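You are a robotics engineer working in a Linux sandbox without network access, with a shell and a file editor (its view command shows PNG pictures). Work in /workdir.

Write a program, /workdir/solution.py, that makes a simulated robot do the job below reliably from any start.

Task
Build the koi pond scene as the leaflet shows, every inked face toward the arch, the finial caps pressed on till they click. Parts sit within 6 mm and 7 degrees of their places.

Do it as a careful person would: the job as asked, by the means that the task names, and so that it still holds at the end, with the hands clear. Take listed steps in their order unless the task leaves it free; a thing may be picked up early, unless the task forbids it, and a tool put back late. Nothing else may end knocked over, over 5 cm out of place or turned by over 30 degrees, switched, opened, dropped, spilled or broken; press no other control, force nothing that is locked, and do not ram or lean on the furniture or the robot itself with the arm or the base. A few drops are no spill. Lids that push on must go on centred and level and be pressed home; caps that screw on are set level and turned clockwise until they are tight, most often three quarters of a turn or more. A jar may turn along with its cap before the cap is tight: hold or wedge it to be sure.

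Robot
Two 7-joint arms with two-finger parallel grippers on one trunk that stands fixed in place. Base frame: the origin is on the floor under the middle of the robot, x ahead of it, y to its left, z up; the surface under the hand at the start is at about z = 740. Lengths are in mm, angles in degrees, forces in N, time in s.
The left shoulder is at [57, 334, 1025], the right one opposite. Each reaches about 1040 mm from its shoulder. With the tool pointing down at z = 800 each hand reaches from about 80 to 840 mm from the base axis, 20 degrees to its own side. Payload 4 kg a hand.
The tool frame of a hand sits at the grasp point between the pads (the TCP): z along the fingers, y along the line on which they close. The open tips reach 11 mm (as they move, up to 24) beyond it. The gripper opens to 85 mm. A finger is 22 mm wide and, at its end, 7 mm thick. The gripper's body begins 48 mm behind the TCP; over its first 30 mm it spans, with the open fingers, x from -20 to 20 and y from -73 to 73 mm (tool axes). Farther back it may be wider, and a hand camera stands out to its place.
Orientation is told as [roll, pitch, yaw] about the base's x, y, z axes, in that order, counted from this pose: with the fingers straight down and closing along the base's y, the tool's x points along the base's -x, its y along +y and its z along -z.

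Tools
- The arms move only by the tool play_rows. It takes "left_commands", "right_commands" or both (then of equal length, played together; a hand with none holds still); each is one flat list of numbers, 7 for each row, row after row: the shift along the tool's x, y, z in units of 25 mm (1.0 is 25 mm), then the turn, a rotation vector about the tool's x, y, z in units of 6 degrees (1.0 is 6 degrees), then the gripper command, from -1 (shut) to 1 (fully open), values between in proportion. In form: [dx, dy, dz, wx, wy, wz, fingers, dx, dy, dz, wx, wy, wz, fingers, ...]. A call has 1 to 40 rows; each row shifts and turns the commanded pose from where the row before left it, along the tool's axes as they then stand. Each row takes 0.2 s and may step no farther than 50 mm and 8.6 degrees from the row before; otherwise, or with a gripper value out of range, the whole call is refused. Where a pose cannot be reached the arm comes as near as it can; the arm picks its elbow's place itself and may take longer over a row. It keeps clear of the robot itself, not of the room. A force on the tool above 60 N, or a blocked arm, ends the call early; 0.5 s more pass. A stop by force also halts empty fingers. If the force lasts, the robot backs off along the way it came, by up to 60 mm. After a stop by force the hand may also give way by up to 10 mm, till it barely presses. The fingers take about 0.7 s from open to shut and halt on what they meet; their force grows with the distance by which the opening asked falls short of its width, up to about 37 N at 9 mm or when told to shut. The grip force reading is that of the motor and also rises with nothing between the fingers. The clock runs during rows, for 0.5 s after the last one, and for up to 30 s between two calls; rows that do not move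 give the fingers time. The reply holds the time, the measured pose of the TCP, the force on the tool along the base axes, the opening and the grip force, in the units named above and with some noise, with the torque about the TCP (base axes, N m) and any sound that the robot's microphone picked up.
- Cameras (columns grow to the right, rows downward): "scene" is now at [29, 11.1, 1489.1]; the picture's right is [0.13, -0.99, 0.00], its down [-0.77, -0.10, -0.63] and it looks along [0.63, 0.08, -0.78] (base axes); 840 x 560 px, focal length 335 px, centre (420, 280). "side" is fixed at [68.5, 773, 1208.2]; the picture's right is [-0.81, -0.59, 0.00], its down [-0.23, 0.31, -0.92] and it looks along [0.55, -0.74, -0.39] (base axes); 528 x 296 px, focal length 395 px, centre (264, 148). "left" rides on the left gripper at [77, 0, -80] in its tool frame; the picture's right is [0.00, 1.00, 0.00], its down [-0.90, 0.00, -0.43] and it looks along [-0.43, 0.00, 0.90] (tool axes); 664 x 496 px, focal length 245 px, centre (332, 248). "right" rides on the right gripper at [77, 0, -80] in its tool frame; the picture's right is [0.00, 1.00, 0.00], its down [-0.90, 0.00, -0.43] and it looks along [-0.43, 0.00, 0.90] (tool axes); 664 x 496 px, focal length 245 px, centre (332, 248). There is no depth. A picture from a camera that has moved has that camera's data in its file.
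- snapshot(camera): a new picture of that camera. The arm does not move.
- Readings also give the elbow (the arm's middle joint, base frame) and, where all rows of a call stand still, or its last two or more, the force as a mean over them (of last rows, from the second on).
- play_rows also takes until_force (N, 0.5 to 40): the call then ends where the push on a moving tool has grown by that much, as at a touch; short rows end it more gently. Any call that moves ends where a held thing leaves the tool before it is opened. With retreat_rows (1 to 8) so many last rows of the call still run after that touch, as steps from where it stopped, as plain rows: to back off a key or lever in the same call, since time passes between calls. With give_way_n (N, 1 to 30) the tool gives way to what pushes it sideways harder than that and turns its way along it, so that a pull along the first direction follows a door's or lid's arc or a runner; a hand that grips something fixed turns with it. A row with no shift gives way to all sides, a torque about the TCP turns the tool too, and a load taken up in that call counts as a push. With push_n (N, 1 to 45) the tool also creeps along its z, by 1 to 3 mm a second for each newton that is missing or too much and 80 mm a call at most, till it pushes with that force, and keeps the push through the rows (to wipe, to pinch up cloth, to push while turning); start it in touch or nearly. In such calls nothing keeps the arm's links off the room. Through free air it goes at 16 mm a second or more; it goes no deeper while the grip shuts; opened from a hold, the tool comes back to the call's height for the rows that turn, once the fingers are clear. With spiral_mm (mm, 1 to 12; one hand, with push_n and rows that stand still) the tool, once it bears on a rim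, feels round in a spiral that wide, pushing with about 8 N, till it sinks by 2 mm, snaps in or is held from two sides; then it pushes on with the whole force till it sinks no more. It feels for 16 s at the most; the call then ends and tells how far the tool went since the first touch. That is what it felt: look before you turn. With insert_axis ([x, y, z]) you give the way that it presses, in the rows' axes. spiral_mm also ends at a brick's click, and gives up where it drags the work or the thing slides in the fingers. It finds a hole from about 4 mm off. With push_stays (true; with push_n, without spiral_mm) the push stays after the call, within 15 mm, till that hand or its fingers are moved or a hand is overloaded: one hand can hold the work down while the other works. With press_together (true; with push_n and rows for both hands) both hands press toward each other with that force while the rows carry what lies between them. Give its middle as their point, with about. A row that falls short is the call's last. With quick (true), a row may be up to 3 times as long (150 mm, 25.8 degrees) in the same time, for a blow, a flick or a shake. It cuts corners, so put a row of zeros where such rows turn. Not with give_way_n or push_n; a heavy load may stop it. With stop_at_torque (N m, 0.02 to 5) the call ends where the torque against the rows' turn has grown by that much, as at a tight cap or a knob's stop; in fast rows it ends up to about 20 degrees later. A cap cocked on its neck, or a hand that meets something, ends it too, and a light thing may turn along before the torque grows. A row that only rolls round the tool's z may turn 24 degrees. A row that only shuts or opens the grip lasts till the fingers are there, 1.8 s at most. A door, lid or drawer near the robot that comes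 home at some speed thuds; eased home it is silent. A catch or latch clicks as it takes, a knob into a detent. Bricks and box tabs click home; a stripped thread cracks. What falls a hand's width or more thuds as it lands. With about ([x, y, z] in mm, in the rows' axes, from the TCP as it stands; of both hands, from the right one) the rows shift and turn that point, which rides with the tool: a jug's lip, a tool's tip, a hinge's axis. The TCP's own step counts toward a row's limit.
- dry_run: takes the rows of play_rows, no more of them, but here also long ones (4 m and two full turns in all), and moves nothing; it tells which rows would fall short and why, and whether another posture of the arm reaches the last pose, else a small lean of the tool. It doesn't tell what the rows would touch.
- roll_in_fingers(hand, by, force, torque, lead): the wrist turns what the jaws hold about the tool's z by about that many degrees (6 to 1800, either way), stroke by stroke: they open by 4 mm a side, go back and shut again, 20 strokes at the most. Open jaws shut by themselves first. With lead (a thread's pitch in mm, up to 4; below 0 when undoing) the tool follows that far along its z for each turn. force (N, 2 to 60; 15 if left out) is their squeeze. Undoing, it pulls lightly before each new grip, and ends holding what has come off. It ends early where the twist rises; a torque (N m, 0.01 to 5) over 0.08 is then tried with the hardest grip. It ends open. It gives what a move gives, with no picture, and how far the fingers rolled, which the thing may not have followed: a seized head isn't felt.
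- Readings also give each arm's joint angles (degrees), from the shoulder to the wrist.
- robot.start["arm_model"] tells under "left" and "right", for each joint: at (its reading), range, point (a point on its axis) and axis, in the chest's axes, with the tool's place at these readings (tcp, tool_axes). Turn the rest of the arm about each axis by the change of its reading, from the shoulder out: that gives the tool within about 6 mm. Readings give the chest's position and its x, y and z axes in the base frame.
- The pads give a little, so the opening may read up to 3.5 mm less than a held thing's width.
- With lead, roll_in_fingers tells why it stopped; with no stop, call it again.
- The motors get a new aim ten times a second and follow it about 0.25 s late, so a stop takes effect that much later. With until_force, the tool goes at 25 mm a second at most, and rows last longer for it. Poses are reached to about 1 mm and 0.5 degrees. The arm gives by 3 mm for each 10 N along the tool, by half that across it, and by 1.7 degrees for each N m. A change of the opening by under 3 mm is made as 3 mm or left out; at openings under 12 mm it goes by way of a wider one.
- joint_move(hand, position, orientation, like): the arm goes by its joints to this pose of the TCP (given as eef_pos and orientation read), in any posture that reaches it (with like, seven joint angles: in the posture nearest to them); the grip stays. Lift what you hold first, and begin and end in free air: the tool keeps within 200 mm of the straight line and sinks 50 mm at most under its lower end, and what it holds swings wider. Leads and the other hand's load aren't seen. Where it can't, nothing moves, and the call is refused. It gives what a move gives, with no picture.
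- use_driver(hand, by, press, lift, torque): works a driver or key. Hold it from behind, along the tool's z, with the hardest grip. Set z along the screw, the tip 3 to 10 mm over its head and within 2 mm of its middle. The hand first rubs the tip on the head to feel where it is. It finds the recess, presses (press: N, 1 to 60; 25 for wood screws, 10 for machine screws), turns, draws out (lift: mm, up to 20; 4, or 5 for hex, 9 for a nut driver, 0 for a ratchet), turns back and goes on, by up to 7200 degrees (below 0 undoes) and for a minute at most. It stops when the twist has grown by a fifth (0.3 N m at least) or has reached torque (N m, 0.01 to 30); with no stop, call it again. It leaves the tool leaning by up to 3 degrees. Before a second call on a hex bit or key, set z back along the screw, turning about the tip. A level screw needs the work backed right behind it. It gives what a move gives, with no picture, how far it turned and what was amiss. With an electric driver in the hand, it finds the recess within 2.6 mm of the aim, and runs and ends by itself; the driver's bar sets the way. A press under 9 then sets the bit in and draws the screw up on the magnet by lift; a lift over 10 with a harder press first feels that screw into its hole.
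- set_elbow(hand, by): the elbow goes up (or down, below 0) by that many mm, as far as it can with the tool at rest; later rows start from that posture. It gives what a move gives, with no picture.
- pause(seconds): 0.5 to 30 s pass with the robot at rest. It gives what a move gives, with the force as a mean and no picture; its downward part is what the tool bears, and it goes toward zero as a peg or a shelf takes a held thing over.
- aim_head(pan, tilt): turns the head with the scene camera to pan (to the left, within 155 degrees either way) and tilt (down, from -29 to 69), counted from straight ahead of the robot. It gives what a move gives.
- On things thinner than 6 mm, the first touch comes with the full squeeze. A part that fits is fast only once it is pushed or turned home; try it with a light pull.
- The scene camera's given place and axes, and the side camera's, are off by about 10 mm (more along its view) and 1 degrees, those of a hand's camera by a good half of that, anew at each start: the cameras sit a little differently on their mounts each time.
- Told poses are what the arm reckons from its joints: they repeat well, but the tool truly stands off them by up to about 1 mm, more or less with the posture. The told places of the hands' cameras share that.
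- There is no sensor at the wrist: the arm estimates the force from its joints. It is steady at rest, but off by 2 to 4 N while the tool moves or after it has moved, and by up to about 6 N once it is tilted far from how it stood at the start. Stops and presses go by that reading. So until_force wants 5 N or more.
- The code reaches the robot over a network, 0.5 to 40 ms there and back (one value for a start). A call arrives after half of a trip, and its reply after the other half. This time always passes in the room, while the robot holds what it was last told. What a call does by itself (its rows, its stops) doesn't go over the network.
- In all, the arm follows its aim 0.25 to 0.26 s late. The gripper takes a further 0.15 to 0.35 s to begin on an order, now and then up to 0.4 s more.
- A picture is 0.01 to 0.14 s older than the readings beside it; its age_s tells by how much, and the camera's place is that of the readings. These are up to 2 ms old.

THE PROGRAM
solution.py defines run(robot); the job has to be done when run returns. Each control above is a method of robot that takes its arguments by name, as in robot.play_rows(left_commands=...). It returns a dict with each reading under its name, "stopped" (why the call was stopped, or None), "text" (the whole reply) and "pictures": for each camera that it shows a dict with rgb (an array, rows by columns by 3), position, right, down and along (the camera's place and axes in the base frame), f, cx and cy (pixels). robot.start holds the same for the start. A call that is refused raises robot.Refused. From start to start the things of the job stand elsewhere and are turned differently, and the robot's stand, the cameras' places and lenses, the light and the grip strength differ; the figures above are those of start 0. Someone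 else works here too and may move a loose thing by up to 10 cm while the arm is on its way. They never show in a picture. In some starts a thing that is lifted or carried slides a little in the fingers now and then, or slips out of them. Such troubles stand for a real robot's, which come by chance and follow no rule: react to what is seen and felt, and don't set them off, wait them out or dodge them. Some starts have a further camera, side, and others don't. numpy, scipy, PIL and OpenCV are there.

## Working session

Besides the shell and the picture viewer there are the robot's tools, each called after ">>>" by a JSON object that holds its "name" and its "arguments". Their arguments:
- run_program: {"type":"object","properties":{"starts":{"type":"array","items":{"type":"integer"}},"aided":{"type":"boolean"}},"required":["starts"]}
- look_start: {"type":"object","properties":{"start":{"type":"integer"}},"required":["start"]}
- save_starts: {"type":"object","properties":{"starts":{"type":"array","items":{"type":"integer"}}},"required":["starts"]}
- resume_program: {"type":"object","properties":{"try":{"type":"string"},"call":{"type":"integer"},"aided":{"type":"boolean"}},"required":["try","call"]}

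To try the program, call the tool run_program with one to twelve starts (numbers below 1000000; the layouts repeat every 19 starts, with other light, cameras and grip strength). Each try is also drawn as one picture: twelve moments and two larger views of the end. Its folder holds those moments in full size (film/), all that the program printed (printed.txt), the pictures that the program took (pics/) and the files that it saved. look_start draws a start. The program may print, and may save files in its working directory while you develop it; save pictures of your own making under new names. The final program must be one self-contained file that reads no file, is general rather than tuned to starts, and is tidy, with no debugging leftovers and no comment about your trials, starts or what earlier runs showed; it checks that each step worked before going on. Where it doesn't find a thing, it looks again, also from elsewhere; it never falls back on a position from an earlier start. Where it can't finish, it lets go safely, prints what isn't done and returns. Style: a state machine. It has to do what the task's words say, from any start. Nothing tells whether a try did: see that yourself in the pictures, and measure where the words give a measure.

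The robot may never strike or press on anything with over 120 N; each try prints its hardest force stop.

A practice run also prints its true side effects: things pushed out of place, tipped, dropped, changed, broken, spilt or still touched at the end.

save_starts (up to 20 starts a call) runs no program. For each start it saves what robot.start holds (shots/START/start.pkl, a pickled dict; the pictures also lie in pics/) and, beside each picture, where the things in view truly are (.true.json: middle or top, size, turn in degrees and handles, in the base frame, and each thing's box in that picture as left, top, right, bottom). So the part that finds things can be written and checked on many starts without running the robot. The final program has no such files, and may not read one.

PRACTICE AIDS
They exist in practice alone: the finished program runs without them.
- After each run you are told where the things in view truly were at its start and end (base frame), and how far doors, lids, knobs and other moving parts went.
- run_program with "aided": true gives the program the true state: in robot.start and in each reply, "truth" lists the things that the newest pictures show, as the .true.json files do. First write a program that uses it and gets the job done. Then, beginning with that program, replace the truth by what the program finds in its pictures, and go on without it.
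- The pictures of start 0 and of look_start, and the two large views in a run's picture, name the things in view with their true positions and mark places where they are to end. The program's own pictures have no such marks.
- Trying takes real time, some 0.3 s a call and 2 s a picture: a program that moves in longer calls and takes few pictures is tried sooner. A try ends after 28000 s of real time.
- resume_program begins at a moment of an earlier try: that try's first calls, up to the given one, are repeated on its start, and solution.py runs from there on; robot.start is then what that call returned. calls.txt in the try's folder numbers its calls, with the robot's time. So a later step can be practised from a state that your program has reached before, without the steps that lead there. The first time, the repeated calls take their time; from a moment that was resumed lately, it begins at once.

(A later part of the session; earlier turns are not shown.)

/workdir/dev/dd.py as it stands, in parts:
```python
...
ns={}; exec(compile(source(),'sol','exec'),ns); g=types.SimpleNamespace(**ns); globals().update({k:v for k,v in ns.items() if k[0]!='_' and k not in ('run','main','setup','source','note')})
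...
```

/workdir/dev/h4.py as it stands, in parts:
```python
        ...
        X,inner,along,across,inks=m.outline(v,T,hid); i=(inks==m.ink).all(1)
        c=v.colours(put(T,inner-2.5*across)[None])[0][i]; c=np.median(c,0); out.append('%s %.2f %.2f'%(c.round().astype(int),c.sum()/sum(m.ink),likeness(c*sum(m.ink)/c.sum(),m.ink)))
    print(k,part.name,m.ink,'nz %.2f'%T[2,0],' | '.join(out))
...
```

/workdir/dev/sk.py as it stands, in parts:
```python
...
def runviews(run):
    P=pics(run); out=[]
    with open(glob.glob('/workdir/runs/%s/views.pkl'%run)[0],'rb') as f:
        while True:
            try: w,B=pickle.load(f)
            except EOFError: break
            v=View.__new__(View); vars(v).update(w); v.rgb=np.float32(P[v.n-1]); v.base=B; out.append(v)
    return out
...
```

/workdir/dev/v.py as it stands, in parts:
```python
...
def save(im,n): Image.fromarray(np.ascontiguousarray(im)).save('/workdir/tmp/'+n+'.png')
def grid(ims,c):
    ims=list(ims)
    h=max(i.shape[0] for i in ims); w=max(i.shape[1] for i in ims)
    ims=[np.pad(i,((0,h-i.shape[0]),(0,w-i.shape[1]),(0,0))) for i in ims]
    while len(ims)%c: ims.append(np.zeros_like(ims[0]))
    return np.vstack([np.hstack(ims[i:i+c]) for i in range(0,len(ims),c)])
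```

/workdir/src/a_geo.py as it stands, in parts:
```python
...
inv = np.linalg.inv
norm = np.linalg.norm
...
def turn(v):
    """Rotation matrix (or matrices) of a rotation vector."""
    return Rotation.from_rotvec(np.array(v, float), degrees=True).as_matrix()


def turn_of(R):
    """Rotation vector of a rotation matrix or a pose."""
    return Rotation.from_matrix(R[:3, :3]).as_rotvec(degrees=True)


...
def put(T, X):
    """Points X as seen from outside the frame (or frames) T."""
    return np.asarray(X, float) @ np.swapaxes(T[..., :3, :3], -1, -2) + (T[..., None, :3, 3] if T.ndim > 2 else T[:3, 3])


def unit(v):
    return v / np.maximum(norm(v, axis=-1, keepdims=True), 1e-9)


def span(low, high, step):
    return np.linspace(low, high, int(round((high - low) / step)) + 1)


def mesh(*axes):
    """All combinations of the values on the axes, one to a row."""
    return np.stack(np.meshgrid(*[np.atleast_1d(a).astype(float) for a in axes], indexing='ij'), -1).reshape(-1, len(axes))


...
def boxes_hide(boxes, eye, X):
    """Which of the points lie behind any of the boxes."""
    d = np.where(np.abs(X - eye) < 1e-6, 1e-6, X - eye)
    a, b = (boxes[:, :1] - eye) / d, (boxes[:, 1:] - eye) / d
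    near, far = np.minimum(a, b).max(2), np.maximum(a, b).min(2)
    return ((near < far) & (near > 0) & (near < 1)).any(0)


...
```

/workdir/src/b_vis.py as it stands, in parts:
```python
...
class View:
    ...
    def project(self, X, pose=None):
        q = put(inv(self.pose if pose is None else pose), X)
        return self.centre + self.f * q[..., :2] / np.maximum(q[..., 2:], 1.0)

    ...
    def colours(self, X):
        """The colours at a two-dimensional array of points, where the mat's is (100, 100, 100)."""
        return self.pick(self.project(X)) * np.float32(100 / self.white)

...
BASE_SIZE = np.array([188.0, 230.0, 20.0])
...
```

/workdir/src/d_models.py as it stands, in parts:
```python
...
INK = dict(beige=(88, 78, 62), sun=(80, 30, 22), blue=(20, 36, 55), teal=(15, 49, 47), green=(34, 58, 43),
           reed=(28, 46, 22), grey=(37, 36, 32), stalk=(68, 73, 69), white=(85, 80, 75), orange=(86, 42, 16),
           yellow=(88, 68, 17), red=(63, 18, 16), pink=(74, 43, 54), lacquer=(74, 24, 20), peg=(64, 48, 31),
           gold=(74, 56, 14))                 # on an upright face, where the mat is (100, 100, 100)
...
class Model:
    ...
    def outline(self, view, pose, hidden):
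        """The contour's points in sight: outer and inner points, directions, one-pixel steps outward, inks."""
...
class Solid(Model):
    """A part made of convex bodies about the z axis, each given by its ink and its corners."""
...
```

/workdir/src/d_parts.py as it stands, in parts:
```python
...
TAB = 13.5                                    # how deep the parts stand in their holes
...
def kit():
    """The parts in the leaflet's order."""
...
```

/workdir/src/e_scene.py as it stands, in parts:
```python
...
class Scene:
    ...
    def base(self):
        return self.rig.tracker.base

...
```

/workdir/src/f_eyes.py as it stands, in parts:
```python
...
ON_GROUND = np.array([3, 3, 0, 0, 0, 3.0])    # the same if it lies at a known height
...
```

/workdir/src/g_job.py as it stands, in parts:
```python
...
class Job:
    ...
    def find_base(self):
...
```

```bash
cd /workdir; sed -n 200,356p src/d_models.py; cat dev/sk.py; sed -n 80,140p dev/rec.py
```

```text
    Its outline and the marks on its face are anticlockwise lines of (y, z), each with the ink that lies within.
    """
    HALF, lit = 1.5, 1

    def __init__(self, ink, outline, marks=()):
        self.ink = INK[ink]
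        lines = [(name, np.c_[np.zeros(len(line)), line], k < len(outline)) for k, (name, line) in enumerate(outline + list(marks))]
        self.polygon = np.vstack([line for _, line, rim in lines if rim])
        self.low, self.high = self.polygon.min(0) - (self.HALF, 0, 0), self.polygon.max(0) + (self.HALF, 0, 0)
        self.front, self.back = self.drawing([line for line in lines if line[0]]), self.drawing([(ink, self.polygon, True)])
        self.face = cv2.fillPoly(np.zeros((400, 400), np.uint8), [np.int32(self.polygon[:, 1:].round() + 200)], 1)
        self.shadow = cv2.dilate(self.face, np.ones((5, 5), np.uint8))
        grid = mesh(0, span(-90, 90, 5), span(-15, 130, 5))
        face = np.vstack([grid[self.within(self.face, grid)], trace(self.polygon, 4.0)[0]])
        self.cloud = np.vstack([face - (self.HALF, 0, 0), face + (self.HALF, 0, 0)])

    def drawing(self, lines):
        """Points on lines, their directions along and outward, their inks, and whether they are on the rim."""
        traced = [(*trace(line, 3.0 if self.size > 150 else 2.0), INK[name], rim) for name, line, rim in lines]
        points, along = (np.vstack([t[k] for t in traced]) for k in (0, 1))
        return points, along, np.cross(along, (1, 0, 0)), *(np.array([t[k] for t in traced for _ in t[0]]) for k in (2, 3))

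    @staticmethod
    def within(mask, X):
        i = np.clip(np.round(X[:, 1:]) + 200, 0, 399).astype(int)
        return mask[i[:, 1], i[:, 0]] > 0

    def facing(self, eye):
        return np.sqrt(abs(unit(eye)[0]))

    def hides(self, eye, X):
        behind = (X[:, 0] * eye[0] < 0) & (np.abs(X[:, 0]) > self.HALF + 1)
        t = eye[0] / np.where(behind, eye[0] - X[:, 0], 1)
        return behind & self.within(self.shadow, eye + t[:, None] * (X - eye))

    def contour(self, eye):
        points, along, out, inks, rim = self.front if eye[0] < 0 else self.back
        near = np.array([np.sign(eye[0]) * self.HALF, 0, 0])
        side_shows = rim & (((eye - points) * out).sum(1) > 0)
        return points + np.outer(np.where(side_shows, -1, 1), near), points + near, along, out, inks

    def faced(self, views, pose, hidden):
        """The pose, or the one with the other face forward if the face in sight is patterned or plain when it should not be."""
        grain, share = np.array([self.pattern(view, pose, hidden) for view in views]).T
        k = share.argmax()
        if share[k] < 0.1 or (grain[k] > 0.03) == (put(inv(pose), views[k].eye)[0] < 0):
            return pose
        turned = self.refine(views, pose @ spin(z=180), np.ones(6), hidden)
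        return turned if self.agreement(views, turned, hidden) > self.agreement(views, pose, hidden) - 0.12 else pose

    def pattern(self, view, pose, hidden):
        """How strongly the face that a picture shows is patterned, and how much of it shows."""
        eye = put(inv(pose), view.eye)
        X = mesh(np.sign(eye[0]) * self.HALF, span(-90, 90, 1.5), span(0, 126, 1.5))
        X = put(pose, X[self.within(cv2.erode(self.face, np.ones((9, 9), np.uint8)), X)])
        seen = view.inside(view.project(X)) & ~np.any([hidden(view, X + d) for d in mesh((-4, 4), (-4, 4), (-4, 4))], 0)
        fine, coarse = (cv2.GaussianBlur(view.rgb, (0, 0), blur) for blur in (0.6, 1.3))
        grain = view.pick(view.project(X)[None], np.abs(fine - coarse).sum(2) / (coarse.sum(2) + 30))[0]
        return np.percentile(grain[seen], 96) if seen.any() else 0, seen.mean() * self.facing(eye - self.middle) ** 4


class Solid(Model):
    """A part made of convex bodies about the z axis, each given by its ink and its corners."""

    def __init__(self, *bodies):
        self.bodies = [(INK[ink], np.array(corners, float)) for ink, corners in bodies]
        self.ink = self.bodies[0][0]
        self.boxes = np.array([(corners.min(0), corners.max(0)) for _, corners in self.bodies])
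        self.cloud = np.vstack([box_cloud(box, 5.0) if len(corners) == 8 else corners for box, (_, corners) in zip(self.boxes, self.bodies)])
        self.low, self.high = self.cloud.min(0), self.cloud.max(0)

    def facing(self, eye):
        return (1 - unit(eye)[np.argmax(self.high - self.low)] ** 2) ** 0.25

    def hides(self, eye, X):
        return boxes_hide(self.boxes + [[-1], [1]], eye, X)

    def contour(self, eye):
        axes = np.linalg.svd([self.middle - eye])[2]

        def flat(X):
            q = (X - eye) @ axes.T
            return np.float32(1000 * q[:, 1:] / q[:, :1])
        hulls = [corners[cv2.convexHull(flat(corners), returnPoints=False)[:, 0]] for _, corners in self.bodies]
        pieces = []
        for (ink, corners), hull in zip(self.bodies, hulls):
            X, along = trace(np.vstack([hull, hull[:1]]), np.clip(self.size / 50, 1, 4))
            free = np.ones(len(X), bool)
            for other in (flat(other) for other in hulls if other is not hull):
                free &= [cv2.pointPolygonTest(other, (float(u), float(v)), True) < -4 for u, v in flat(X)]
            out, inner = X - hull.mean(0), X
            if len(corners) == 8:             # a box's face mirrors the room where it is seen at a slant
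                arm = (X - corners.mean(0)) * (np.abs(along) < 0.5)
                facing = unit(eye - X) * np.sign(arm)
                inner = X - 2 * arm * (facing < 0) * (facing.max(1, keepdims=True) < 0.42)
            pieces.append([a[free] for a in (X, inner, along, out, np.tile(ink, (len(X), 1)))])
        return [np.vstack(a) for a in zip(*pieces)]


class Finial(Solid):
    """A round gold cap. Highlights give it false edges, so its attitude is told by the area that it covers and by its bore."""
    HEART = 9.5                               # the height of its centroid
    TILTS = np.array([90, 127, 0])            # of its axis where it rests on its side, on its cone or upright
    BORE = np.array([(3.8 * np.cos(way), 3.8 * np.sin(way), 0) for way in WAYS])

    @staticmethod
    def patch(view, centre, hidden, taken):
        """A small picture about a point: a way to draw in it, where it is golden, where it is dark within that, and where it counts."""
        axes, distance = np.linalg.svd([centre - view.eye])[2], norm(centre - view.eye)
        X = centre + (np.indices((64, 64)).T - 31.5) / 1.5 @ axes[1:]
        red, green, blue = view.colours(X).transpose(2, 0, 1) + 1
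        gold = np.clip(3.4 - 6.2 * blue / red, 0, 1) * np.clip(10 * green / red - 5, 0, 1)
        rim = cv2.dilate(gold, np.ones((5, 5), np.uint8))
        behind = cv2.GaussianBlur(blue * (1 - rim), (0, 0), 2) / (cv2.GaussianBlur(1 - rim, (0, 0), 2) + 1e-6)
        gold = np.maximum(gold, rim * np.clip((behind - blue) / np.maximum(behind - 14, 5), 0, 1))
        gold = cv2.morphologyEx(gold, cv2.MORPH_CLOSE, cv2.getStructuringElement(cv2.MORPH_ELLIPSE, (11, 11)))
        filled = cv2.morphologyEx(red, cv2.MORPH_CLOSE, np.ones((13, 13), np.uint8))
        dark = np.clip(5 * (0.75 - red / np.minimum(filled, np.average(red, weights=gold + 1e-6))), 0, 1) * cv2.erode(gold, np.ones((5, 5), np.uint8))
        seen = ~hidden(view, X.reshape(-1, 3)).reshape(64, 64) & (view.pick(view.project(X), np.uint8(taken)) == 0) & (norm(X - centre, axis=2) < 21)

        def draw(bodies):
            image = np.zeros((256, 256), np.uint8)
            for q in ((P - view.eye) @ axes.T for P in bodies):
                cv2.fillConvexPoly(image, cv2.convexHull(np.int32(2040 + 96 * distance * q[:, 1:] / np.abs(q[:, :1]))), 255, shift=4)
            return cv2.resize(image, (64, 64), interpolation=cv2.INTER_AREA)[seen] / 255
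        return draw, gold[seen], dark[seen]

    def overlap(self, views, patches, pose):
        """How well a pose agrees with the patches, from 0 to 1; a little less if a cap cannot rest so."""
        both, either = 0, 1
        for view, (draw, gold, dark) in zip(views, patches):
            body = draw([put(pose, corners) for _, corners in self.bodies])
            bore = draw([put(pose, self.BORE)] if (view.eye - pose[:3, 3]) @ pose[:3, 2] < 0 else [])
            both += np.minimum(body, gold).sum() + np.minimum(bore, dark).sum()
            either += np.maximum(body, gold).sum() + np.maximum(bore, dark).sum()
        return both / either - 0.002 * min(np.abs(np.degrees(np.arccos(np.clip(pose[2, 2], -1, 1))) - self.TILTS).min(), 20)

    def seek(self, views, turns, low, high, free, hidden, taken):
        found, axes = [], np.diag(free * (1, 1, 1, 3, 3, 3))[free > 0]
        for rough, _ in super().seek(views, turns, low, high, free, hidden, taken):
            centre = put(rough, (0, 0, self.HEART))
            if len(found) > 12 or any(norm(centre - put(pose, (0, 0, self.HEART))) < 12 for pose, _ in found):
                continue
            patches = [self.patch(view, centre, hidden, mask) for view, mask in zip(views, taken)]

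            def settled(R):
                def pose(v):
                    return frame(centre) @ twist(v @ axes) @ frame(R=R) @ shift(z=-self.HEART)
                best = minimize(lambda v: -self.overlap(views, patches, pose(v)), np.zeros(len(axes)), method='Nelder-Mead',
                                options=dict(initial_simplex=np.eye(len(axes) + 1, len(axes)) - 0.2, xatol=0.05, fatol=0.002, maxfev=150))
                return pose(best.x), -best.fun
            centre = put(settled(rough[:3, :3])[0], (0, 0, self.HEART))
            ranked = sorted(turns, key=lambda R: -self.overlap(views, patches, frame(centre, R) @ shift(z=-self.HEART)))
            found += [settled(R) for k, R in enumerate(ranked[:20]) if all(R[:, 2] @ other[:, 2] < 0.9 for other in ranked[:k])]
        return sorted(found, key=lambda match: -match[1])


from dd import *
from h1 import show
def load(f):
    d=pickle.load(open(glob.glob('/workdir/runs/'+f)[0],'rb')); r=types.SimpleNamespace(start={**d['start'],**d['state']},c=0,t=0,n=0,Refused=KeyError)
    job=ns['_load'](Job(r),d); ns['_J'][0]=job; ns['_LOG'][0]=io.StringIO(); ns['_SEEKS']=False; views=[]
    for w in d.get('views',[]):
        v=View.__new__(View); vars(v).update(w); views.append(v)
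    return job,views,d
if __name__=='__main__':
    ims=[]
    for f in sys.argv[1:]:
        job,views,d=load(f); ims+=show(views,job.part.model,d['found'][0],'%s %.2f'%(d['part'],d['found'][1]),size=330)
    save(grid(ims,4),'sk')
def runviews(run):
    P=pics(run); out=[]
    with open(glob.glob('/workdir/runs/%s/views.pkl'%run)[0],'rb') as f:
        while True:
            try: w,B=pickle.load(f)
            except EOFError: break
            v=View.__new__(View); vars(v).update(w); v.rgb=np.float32(P[v.n-1]); v.base=B; out.append(v)
    return out
def plan_view(v,B,z,x0=-220,x1=260,y0=-420,y1=380,s=1.5):
    xs=x1-np.arange(int((x1-x0)*s))/s; ys=y1-np.arange(int((y1-y0)*s))/s
    im=np.uint8(v.pick(v.project(put(B,mesh(xs,ys,z))).reshape(len(xs),len(ys),2),method=cv2.INTER_CUBIC).clip(0,255))
    for x in range(-400,400,20):
        for y in range(-500,500,20): cv2.circle(im,(int((y1-y)*s),int((x1-x)*s)),2 if x%100==0 and y%100==0 else 1,(255,0,255) if x%100 and y%100 else (0,0,255),-1)
    return im
    return dict(tr={k: v for k, v in vars(t).items() if k != 'hidden'}, parts=[{**{k: getattr(p, k) for k in _PF}, 'plain': p.shown is p.model} for p in P], racks=self.scene.racks, leaflet=self.scene.leaflet,
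             arms=[(a.aim, a.width) for a in self.rig.arms], start={k: v for k, v in r.start.items() if k != 'pictures'}, state={k: v for k, v in self.rig.state.items() if k != 'pictures'},
             index=P.index(self.part) if self.part else None, arm=self.arm and self.arm.name, hold=self.hold and tuple(self.hold), offset=self.offset, about=self.about, held=self.scene.held is not None, sgrasp=self.scene.grasp, swidth=self.scene.width)
def _ckpt(self):
    _pk.dump(_snap(self), open('ck%d.pkl' % self.rig.robot.c, 'wb'))
for _n in 'choose carry align feel consider plan hand_over'.split():
    if hasattr(Job, _n): _hook(Job, _n, before=_ckpt)
RESUME = None
def _load(job, d):
    vars(job.tracker).update(d['tr']); job.scene.racks = d['racks'] if isinstance(d['racks'], dict) else dict(zip((-1, 1), d['racks'])); job.scene.leaflet = d.get('leaflet', job.scene.leaflet)
    for p, f in zip(job.scene.parts, d['parts']):
        vars(p).update({k: f[k] for k in _PF if k in f})
        if f['plain']: p.shown = p.model
    for a, (aim, w) in zip(job.rig.arms, d['arms']): a.aim, a.width = aim, w
    job.part = None if d['index'] is None else job.scene.parts[d['index']]; job.arm = d['arm'] and getattr(job.rig, d['arm']); job.hold, job.offset, job.about = d['hold'] and Hold(*d['hold']), d['offset'], d['about']
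    if d['held']: job.scene.held, job.scene.holder, job.scene.grasp, job.scene.width = job.part, job.arm, d['sgrasp'], d['swidth']
    return job
def _restore(robot):
    import glob
    d = _pk.load(open(glob.glob('/workdir/runs/%s/ck%d.pkl' % RESUME)[0], 'rb'))
    r = Rec(robot); r.start = {**d['start'], **d['state']}; r.c = RESUME[1]; r.f.seek(0); r.f.truncate(); _pk.dump(('start', {}, r.start), r.f)
    return _load(Job(r), d)
def go_on(job, state):
    job.find_base = getattr(job, state); job.run()
def setup(job): pass
def run(robot):
    _LOG[0] = open('notes.txt', 'w'); job = _J[0] = _restore(robot) if RESUME else Job(Rec(robot)); setup(job)
    try: main(job)
    except Exception: _tb.print_exc(file=_LOG[0]); _LOG[0].flush(); print(_tb.format_exc()[-600:])
def main(job): job.run()
```

```bash
cd /workdir/dev; cat dd.py; cat > rb.py <<'E'
from sk import *
import time
for run in sys.argv[1:]:
    V=runviews(run); ims=[]
    for v in V:
        d=put(inv(v.pose),v.base[:3,3]); e=put(inv(v.base),v.eye); el=np.degrees(np.arcsin(unit(e)[2]))
        if unit(d)[2]>0.85 and el>48 and norm(e)>200 and v.n>10:
            r=find_base(v,v.base[2,3]); c=np.median(v.colours(put(v.base,mesh(-88,span(-80,80,10),0))[None])[0],0)
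            print(v.n,'el %.0f d %.0f'%(el,norm(e)),None if r is None else (r-np.r_[v.base[:3,3],turn_of(v.base)[2]]).round(1),c.round())
E
export OMP_NUM_THREADS=1; python rb.py 023_start32 022_start29 020_start30 | head -70
```

```text
from logv import *; from v import *
import types, time
ns={}; exec(compile(source(),'sol','exec'),ns); g=types.SimpleNamespace(**ns); globals().update({k:v for k,v in ns.items() if k[0]!='_' and k not in ('run','main','setup','source','note')})
ORDER=[p.name for p in kit()]
FILES=sorted(glob.glob('/workdir/runs/*/drop_*.pkl'),key=lambda f:(f.split('/')[3],ORDER.index(f.split('drop_')[1][:-4].replace('_',' ').rstrip('0123456789'))))
ST=pickle.load(open('/workdir/shots/0/start.pkl','rb'))
def case(k):
    d=pickle.load(open(FILES[k],'rb')); job=Job(types.SimpleNamespace(start=ST,c=0,t=0,n=0)); B=d['base']; job.tracker.place_base(np.r_[B[:3,3],turn_of(B)[2]])
    ns['_J'][0]=job; ns['_LOG'][0]=io.StringIO()
    for p,(a,b) in zip(job.scene.parts,d['parts']): p.seen,p.seated=a,b
    views=[]
    for w in d['views']:
        v=View.__new__(View); vars(v).update(w); views.append(v)
    job.part=job.scene.parts[ORDER.index(d['part'])]; job.part.fell=d['fell']
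    return job,job.part,views
def survey(run,f='s_%s'):
    d=pickle.load(open('/workdir/tmp/'+f%run+'.pkl','rb')); job=Job(types.SimpleNamespace(start=ST,c=0,t=0,n=0)); B=d['base']; job.tracker.place_base(np.r_[B[:3,3],turn_of(B)[2]])
    ns['_J'][0]=job; ns['_LOG'][0]=io.StringIO(); views=[]
    for w in d['views']:
        v=View.__new__(View); vars(v).update(w); views.append(v)
    return job,views
11 el 79 d 228 [-0.3 -0.9  0.   0.1] [102.  78.  55.]
12 el 63 d 286 [-0.4 -0.8  0.   0.1] [105.  84.  62.]
17 el 72 d 251 [-0.5 -0.8  0.   0.1] [116.  91.  65.]
18 el 79 d 241 [-0.5 -0.8  0.   0.1] [102.  79.  54.]
20 el 63 d 228 None [86. 64. 44.]
25 el 72 d 202 [-0.5 -0.8  0.   0.1] [100.  76.  52.]
30 el 72 d 268 [-0.3  0.9  0.   0.1] [113.  87.  60.]
35 el 53 d 229 [-0.3  0.7  0.   0.1] [111.  85.  58.]
40 el 67 d 220 [-0.4  1.1  0.   0.1] [87. 66. 46.]
45 el 78 d 200 [-0.4  0.8  0.   0.1] [81. 61. 42.]
50 el 58 d 214 [-0.4  0.6  0.   0.1] [100.  78.  52.]
55 el 62 d 213 None [91. 69. 49.]
85 el 53 d 272 None [63. 43. 27.]
92 el 51 d 328 None [63. 50. 37.]
95 el 72 d 281 None [90. 29. 27.]
103 el 55 d 336 None [77. 59. 44.]
104 el 55 d 337 None [77. 60. 45.]
11 el 79 d 235 [ 0.5 -1.   0.  -0.1] [98. 77. 54.]
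12 el 61 d 289 [ 0.3 -0.6  0.  -0. ] [105.  86.  64.]
17 el 74 d 255 [-0.1 -0.7  0.   0.1] [110.  86.  61.]
18 el 78 d 243 [-0.1 -0.9  0.   0. ] [98. 78. 54.]
20 el 65 d 291 [-0.1  1.1  0.   0. ] [90. 71. 48.]
23 el 77 d 234 [ 0.  -0.9  0.   0. ] [96. 77. 55.]
29 el 74 d 217 [ 0.1 -0.9  0.   0. ] [98. 76. 53.]
34 el 73 d 274 [ 0.1 -1.2  0.   0.1] [102.  80.  55.]
39 el 54 d 233 [0.1 0.6 0.  0. ] [91. 72. 49.]
44 el 67 d 227 [-0.1  0.8  0.   0. ] [86. 66. 46.]
49 el 80 d 209 [0.  0.9 0.  0.1] [76. 57. 40.]
54 el 59 d 218 None [79. 62. 43.]
59 el 62 d 219 None [80. 61. 43.]
64 el 54 d 329 None [106.  82.  55.]
93 el 53 d 282 None [48. 30. 22.]
97 el 65 d 256 None [77. 59. 41.]
100 el 50 d 340 None [62. 51. 40.]
103 el 71 d 296 None [95. 31. 30.]
128 el 55 d 335 None [59. 44. 30.]
137 el 53 d 342 None [72. 54. 36.]
141 el 54 d 341 None [74. 57. 38.]
145 el 53 d 341 None [67. 51. 33.]
149 el 53 d 342 None [65. 49. 33.]
11 el 74 d 241 [ 0.5 -1.   0.  -0. ] [97. 73. 49.]
12 el 78 d 231 [ 0.4  1.   0.  -0. ] [81. 61. 42.]
13 el 61 d 289 [-0.1 -0.5  0.   0. ] [105.  85.  63.]
18 el 74 d 254 [-0.2 -0.6  0.   0. ] [101.  78.  53.]
19 el 77 d 241 [-0.1 -0.7  0.   0. ] [103.  80.  55.]
21 el 64 d 233 [-0.2  1.2  0.  -0. ] [80. 60. 41.]
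32 el 49 d 392 [-0.  -0.5  0.   0. ] [102.  82.  61.]
34 el 57 d 442 [-0.  -0.6  0.   0.1] [102.  83.  64.]
35 el 75 d 215 [-0.2 -0.5  0.   0.1] [82. 61. 42.]
38 el 74 d 214 [-0.2 -0.4  0.   0.1] [66. 51. 33.]
42 el 55 d 440 [-0.  -0.5  0.   0.2] [100.  79.  60.]
43 el 74 d 214 [ 0.  -0.6  0.   0.2] [79. 60. 40.]
47 el 72 d 271 [ 0.1 -0.6  0.   0.1] [91. 70. 48.]
49 el 72 d 273 [ 0.2 -0.6  0.   0.1] [75. 60. 40.]
51 el 72 d 273 [-0.  -0.7  0.   0.2] [72. 58. 38.]
56 el 55 d 233 [-0.   1.1  0.   0.1] [100.  78.  53.]
61 el 67 d 224 [-0.   1.4  0.   0.2] [71. 54. 37.]
66 el 79 d 200 [ 0.1 -0.4  0.   0.1] [72. 56. 38.]
71 el 60 d 218 None [105.  81.  54.]
80 el 54 d 220 None [85. 65. 42.]
106 el 54 d 445 None [99. 80. 56.]
108 el 57 d 414 None [98. 79. 61.]
123 el 50 d 382 None [74. 55. 36.]
125 el 50 d 381 None [89. 67. 45.]
131 el 58 d 454 None [97. 77. 56.]
133 el 57 d 445 None [93. 76. 58.]
142 el 55 d 445 None [101.  82.  60.]
144 el 58 d 414 None [91. 74. 56.]
145 el 53 d 200 None [75. 58. 38.]
148 el 52 d 202 None [65. 50. 32.]
```

```bash
cd /workdir/dev; cat > rb2.py <<'E'
from sk import *
import time
ns['_SEEKS']=False
INK['wood']=(72,54,38)
M=Solid(('wood',mesh((-.5,.5),(-.5,.5),(-1,0))*BASE_SIZE)); S=ns['Model'].seek.__closure__
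seek=[c.cell_contents for c in S if callable(c.cell_contents) and getattr(c.cell_contents,'__name__','')=='seek'][0]
rng=np.random.default_rng(0); ims=[]
for run,nn in (('023_start32',(12,55,85,92,95,103)),('022_start29',(59,64,97,103,128,149)),('020_start30',(106,123,131,142))):
    for v in runviews(run):
        if v.n in nn:
            t=time.time(); c=v.base[:3,3]+np.r_[rng.uniform(-80,80,2),-20]; r=np.array([290,300,1.])
            hid=lambda v,X:np.any([boxes_hide(b,put(u,v.eye),put(u,X)) for u,b in v.hands],0)
            F=seek(M,[v],turn(mesh(0,0,span(-24,24,3))),c-r,c+r,ON_GROUND,hid,[np.zeros(v.rgb.shape[:2],bool)])
            D=inv(v.base)@F[0][0]; print(run[:3],v.n,np.r_[D[:3,3],turn_of(D)[2]].round(1),[round(s,2) for _,s in F[:4]],'%.1fs'%(time.time()-t))
            im=np.uint8(v.rgb.clip(0,255)).copy()
            for q in v.project(put(F[0][0],M.outline(v,F[0][0],hid)[0])): cv2.circle(im,tuple(np.int32(q)),2,(0,255,255),-1)
            ims.append(cv2.resize(im[::-1,::-1],(332,248)))
save(grid(ims,4),'a')
E
export OMP_NUM_THREADS=1; python rb2.py
```

```text
023 12 [ 0.7  0.1 -1.   0.2] [np.float64(0.78), np.float64(0.56), np.float64(0.34), np.float64(0.32)] 0.5s
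023 55 [-111.   286.8   -1.     0.2] [np.float64(0.67), np.float64(0.58), np.float64(0.49), np.float64(0.49)] 0.6s
023 85 [26.4 -2.6 -1.   1.5] [np.float64(0.56), np.float64(0.55), np.float64(0.52), np.float64(0.43)] 0.6s
023 92 [ 0.1  0.1 -1.  -0.2] [np.float64(0.64), np.float64(0.61), np.float64(0.56), np.float64(0.51)] 0.5s
023 95 [110.7 -21.4  -1.    8.6] [np.float64(0.46), np.float64(0.44), np.float64(0.43), np.float64(0.4)] 0.5s
023 103 [ 50.2 -28.   -1.    0.1] [np.float64(0.47), np.float64(0.46), np.float64(0.4), np.float64(0.33)] 0.5s
022 59 [ -1.7 286.6  -1.    2.8] [np.float64(0.61), np.float64(0.55), np.float64(0.51), np.float64(0.45)] 0.6s
022 64 [62.1  4.3 -1.   0. ] [np.float64(0.64), np.float64(0.53), np.float64(0.52), np.float64(0.45)] 0.5s
022 97 [43.7  0.1 -1.  -0.7] [np.float64(0.55), np.float64(0.55), np.float64(0.55), np.float64(0.43)] 0.6s
022 103 [120.4   0.2  -1.    0.7] [np.float64(0.37), np.float64(0.36), np.float64(0.33), np.float64(0.32)] 0.5s
022 128 [24.1  1.1 -1.  -0.6] [np.float64(0.57), np.float64(0.55), np.float64(0.55), np.float64(0.48)] 0.6s
022 149 [-0.5  0.3 -1.   0.2] [np.float64(0.63), np.float64(0.54), np.float64(0.54), np.float64(0.51)] 0.6s
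020 106 [48.1  0.5 -1.  -0.1] [np.float64(0.61), np.float64(0.54), np.float64(0.45), np.float64(0.39)] 0.5s
020 123 [24.3  0.2 -1.   0.5] [np.float64(0.6), np.float64(0.6), np.float64(0.57), np.float64(0.52)] 0.6s
020 131 [27.6  0.5 -1.   0. ] [np.float64(0.6), np.float64(0.51), np.float64(0.39), np.float64(0.38)] 0.5s
020 142 [ 5.2  0.2 -1.  -0.1] [np.float64(0.68), np.float64(0.6), np.float64(0.58), np.float64(0.58)] 0.5s
```

```bash
cd /workdir/dev; cat > rb2.py <<'E'
from sk import *
import time
ns['_SEEKS']=False
S=ns['Model'].seek.__closure__
seek=[c.cell_contents for c in S if callable(c.cell_contents) and getattr(c.cell_contents,'__name__','')=='seek'][0]
rng=np.random.default_rng(0); ims=[]; K=kit()
for run,nn in (('023_start32',(55,85,92,95,103)),('022_start29',(59,64,97,103,128,149)),('020_start30',(106,123,131,142))):
    for v in runviews(run):
        if v.n in nn:
          out=[]
          for p in K[2],K[3],K[6]:
            M=p.model; t=time.time(); c=(v.base@p.seat)[:3,3]+np.r_[rng.uniform(-80,80,2),-TAB]; r=np.array([200,260,0.5])
            hid=lambda w,X:np.any([boxes_hide(b,put(u,w.eye),put(u,X)) for u,b in w.hands],0)|(X[:,2]<v.base[2,3])
            F=seek(M,[v],turn(mesh(0,0,span(-24,24,4))),c-r,c+r,ON_GROUND,hid,[np.zeros(v.rgb.shape[:2],bool)])
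            D=inv(v.base)@F[0][0]@inv(p.seat); out+=[np.r_[D[:3,3],turn_of(D)[2]].round(0),'%.2f %.2f'%(F[0][1],F[1][1])]
          print(run[:3],v.n,*out)
E
export OMP_NUM_THREADS=1; python rb2.py
```

```text
023 55 [-108.   87.   -0.   -0.] 0.12 0.12 [ 5. -9. -0.  4.] 0.28 0.28 [ 5. -5. -0.  1.] 0.15 0.13
023 85 [-85. 110.  -0.  20.] 0.18 0.12 [ 8. -5. -0.  2.] 0.48 0.42 [13.  1. -0.  9.] 0.27 0.27
023 92 [-120.  -14.   -0.   -0.] 0.37 0.35 [-20. -13.  -0.  15.] 0.17 0.14 [ 7. -1. -0. -1.] 0.55 0.52
023 95 [ 1.  0. -0. -0.] 0.83 0.20 [ 1. -3. -0.  3.] 0.71 0.69 [ 4.  1. -0. -0.] 0.80 0.57
023 103 [ 1. -2. -0.  0.] 0.83 0.42 [ 0. -2. -0. -0.] 0.79 0.77 [  4. -36.  -0.  -0.] 0.54 0.34
022 59 [  5.  17.  -0. -14.] 0.40 0.27 [ 19. -19.  -0.  11.] 0.23 0.21 [ 4. -2. -0.  0.] 0.21 0.12
022 64 [41.  8. -0. 13.] 0.25 0.24 [ 5.  2. -0.  1.] 0.70 0.66 [ 2.  3. -0.  0.] 0.60 0.51
022 97 [-102.  -99.   -0.   28.] 0.28 0.21 [ 5.  1. -0.  0.] 0.69 0.58 [ 5.  0. -0.  0.] 0.74 0.58
022 103 [ 1. -1. -1.  0.] 0.83 0.37 [ 4. -2. -1.  0.] 0.75 0.68 [ 4. -1. -1.  0.] 0.77 0.41
022 128 [-176.  -64.   -0.    4.] 0.37 0.30 [11.  4. -0. -6.] 0.41 0.41 [-0.  1. -0.  0.] 0.66 0.39
022 149 [ -82. -179.   -0.  -16.] 0.27 0.27 [-15. -10.  -0.  13.] 0.43 0.41 [ 4.  3. -0.  0.] 0.63 0.23
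020 106 [ 41. 207.  -1. -12.] 0.26 0.25 [-0.  0. -1. -0.] 0.50 0.47 [ 6.  1. -1.  1.] 0.53 0.50
020 123 [ 1.  1. -0.  1.] 0.75 0.68 [ 4.  2. -0. -4.] 0.52 0.52 [ 4.  3. -0. -3.] 0.55 0.28
020 131 [ 0.  0. -1.  1.] 0.77 0.37 [ 6.  1. -1.  2.] 0.59 0.57 [ 5.  1. -1.  1.] 0.54 0.46
020 142 [188.   7.  -0.  21.] 0.28 0.27 [ 2.  1. -0. -1.] 0.62 0.50 [ 6.  0. -0.  0.] 0.50 0.44
```

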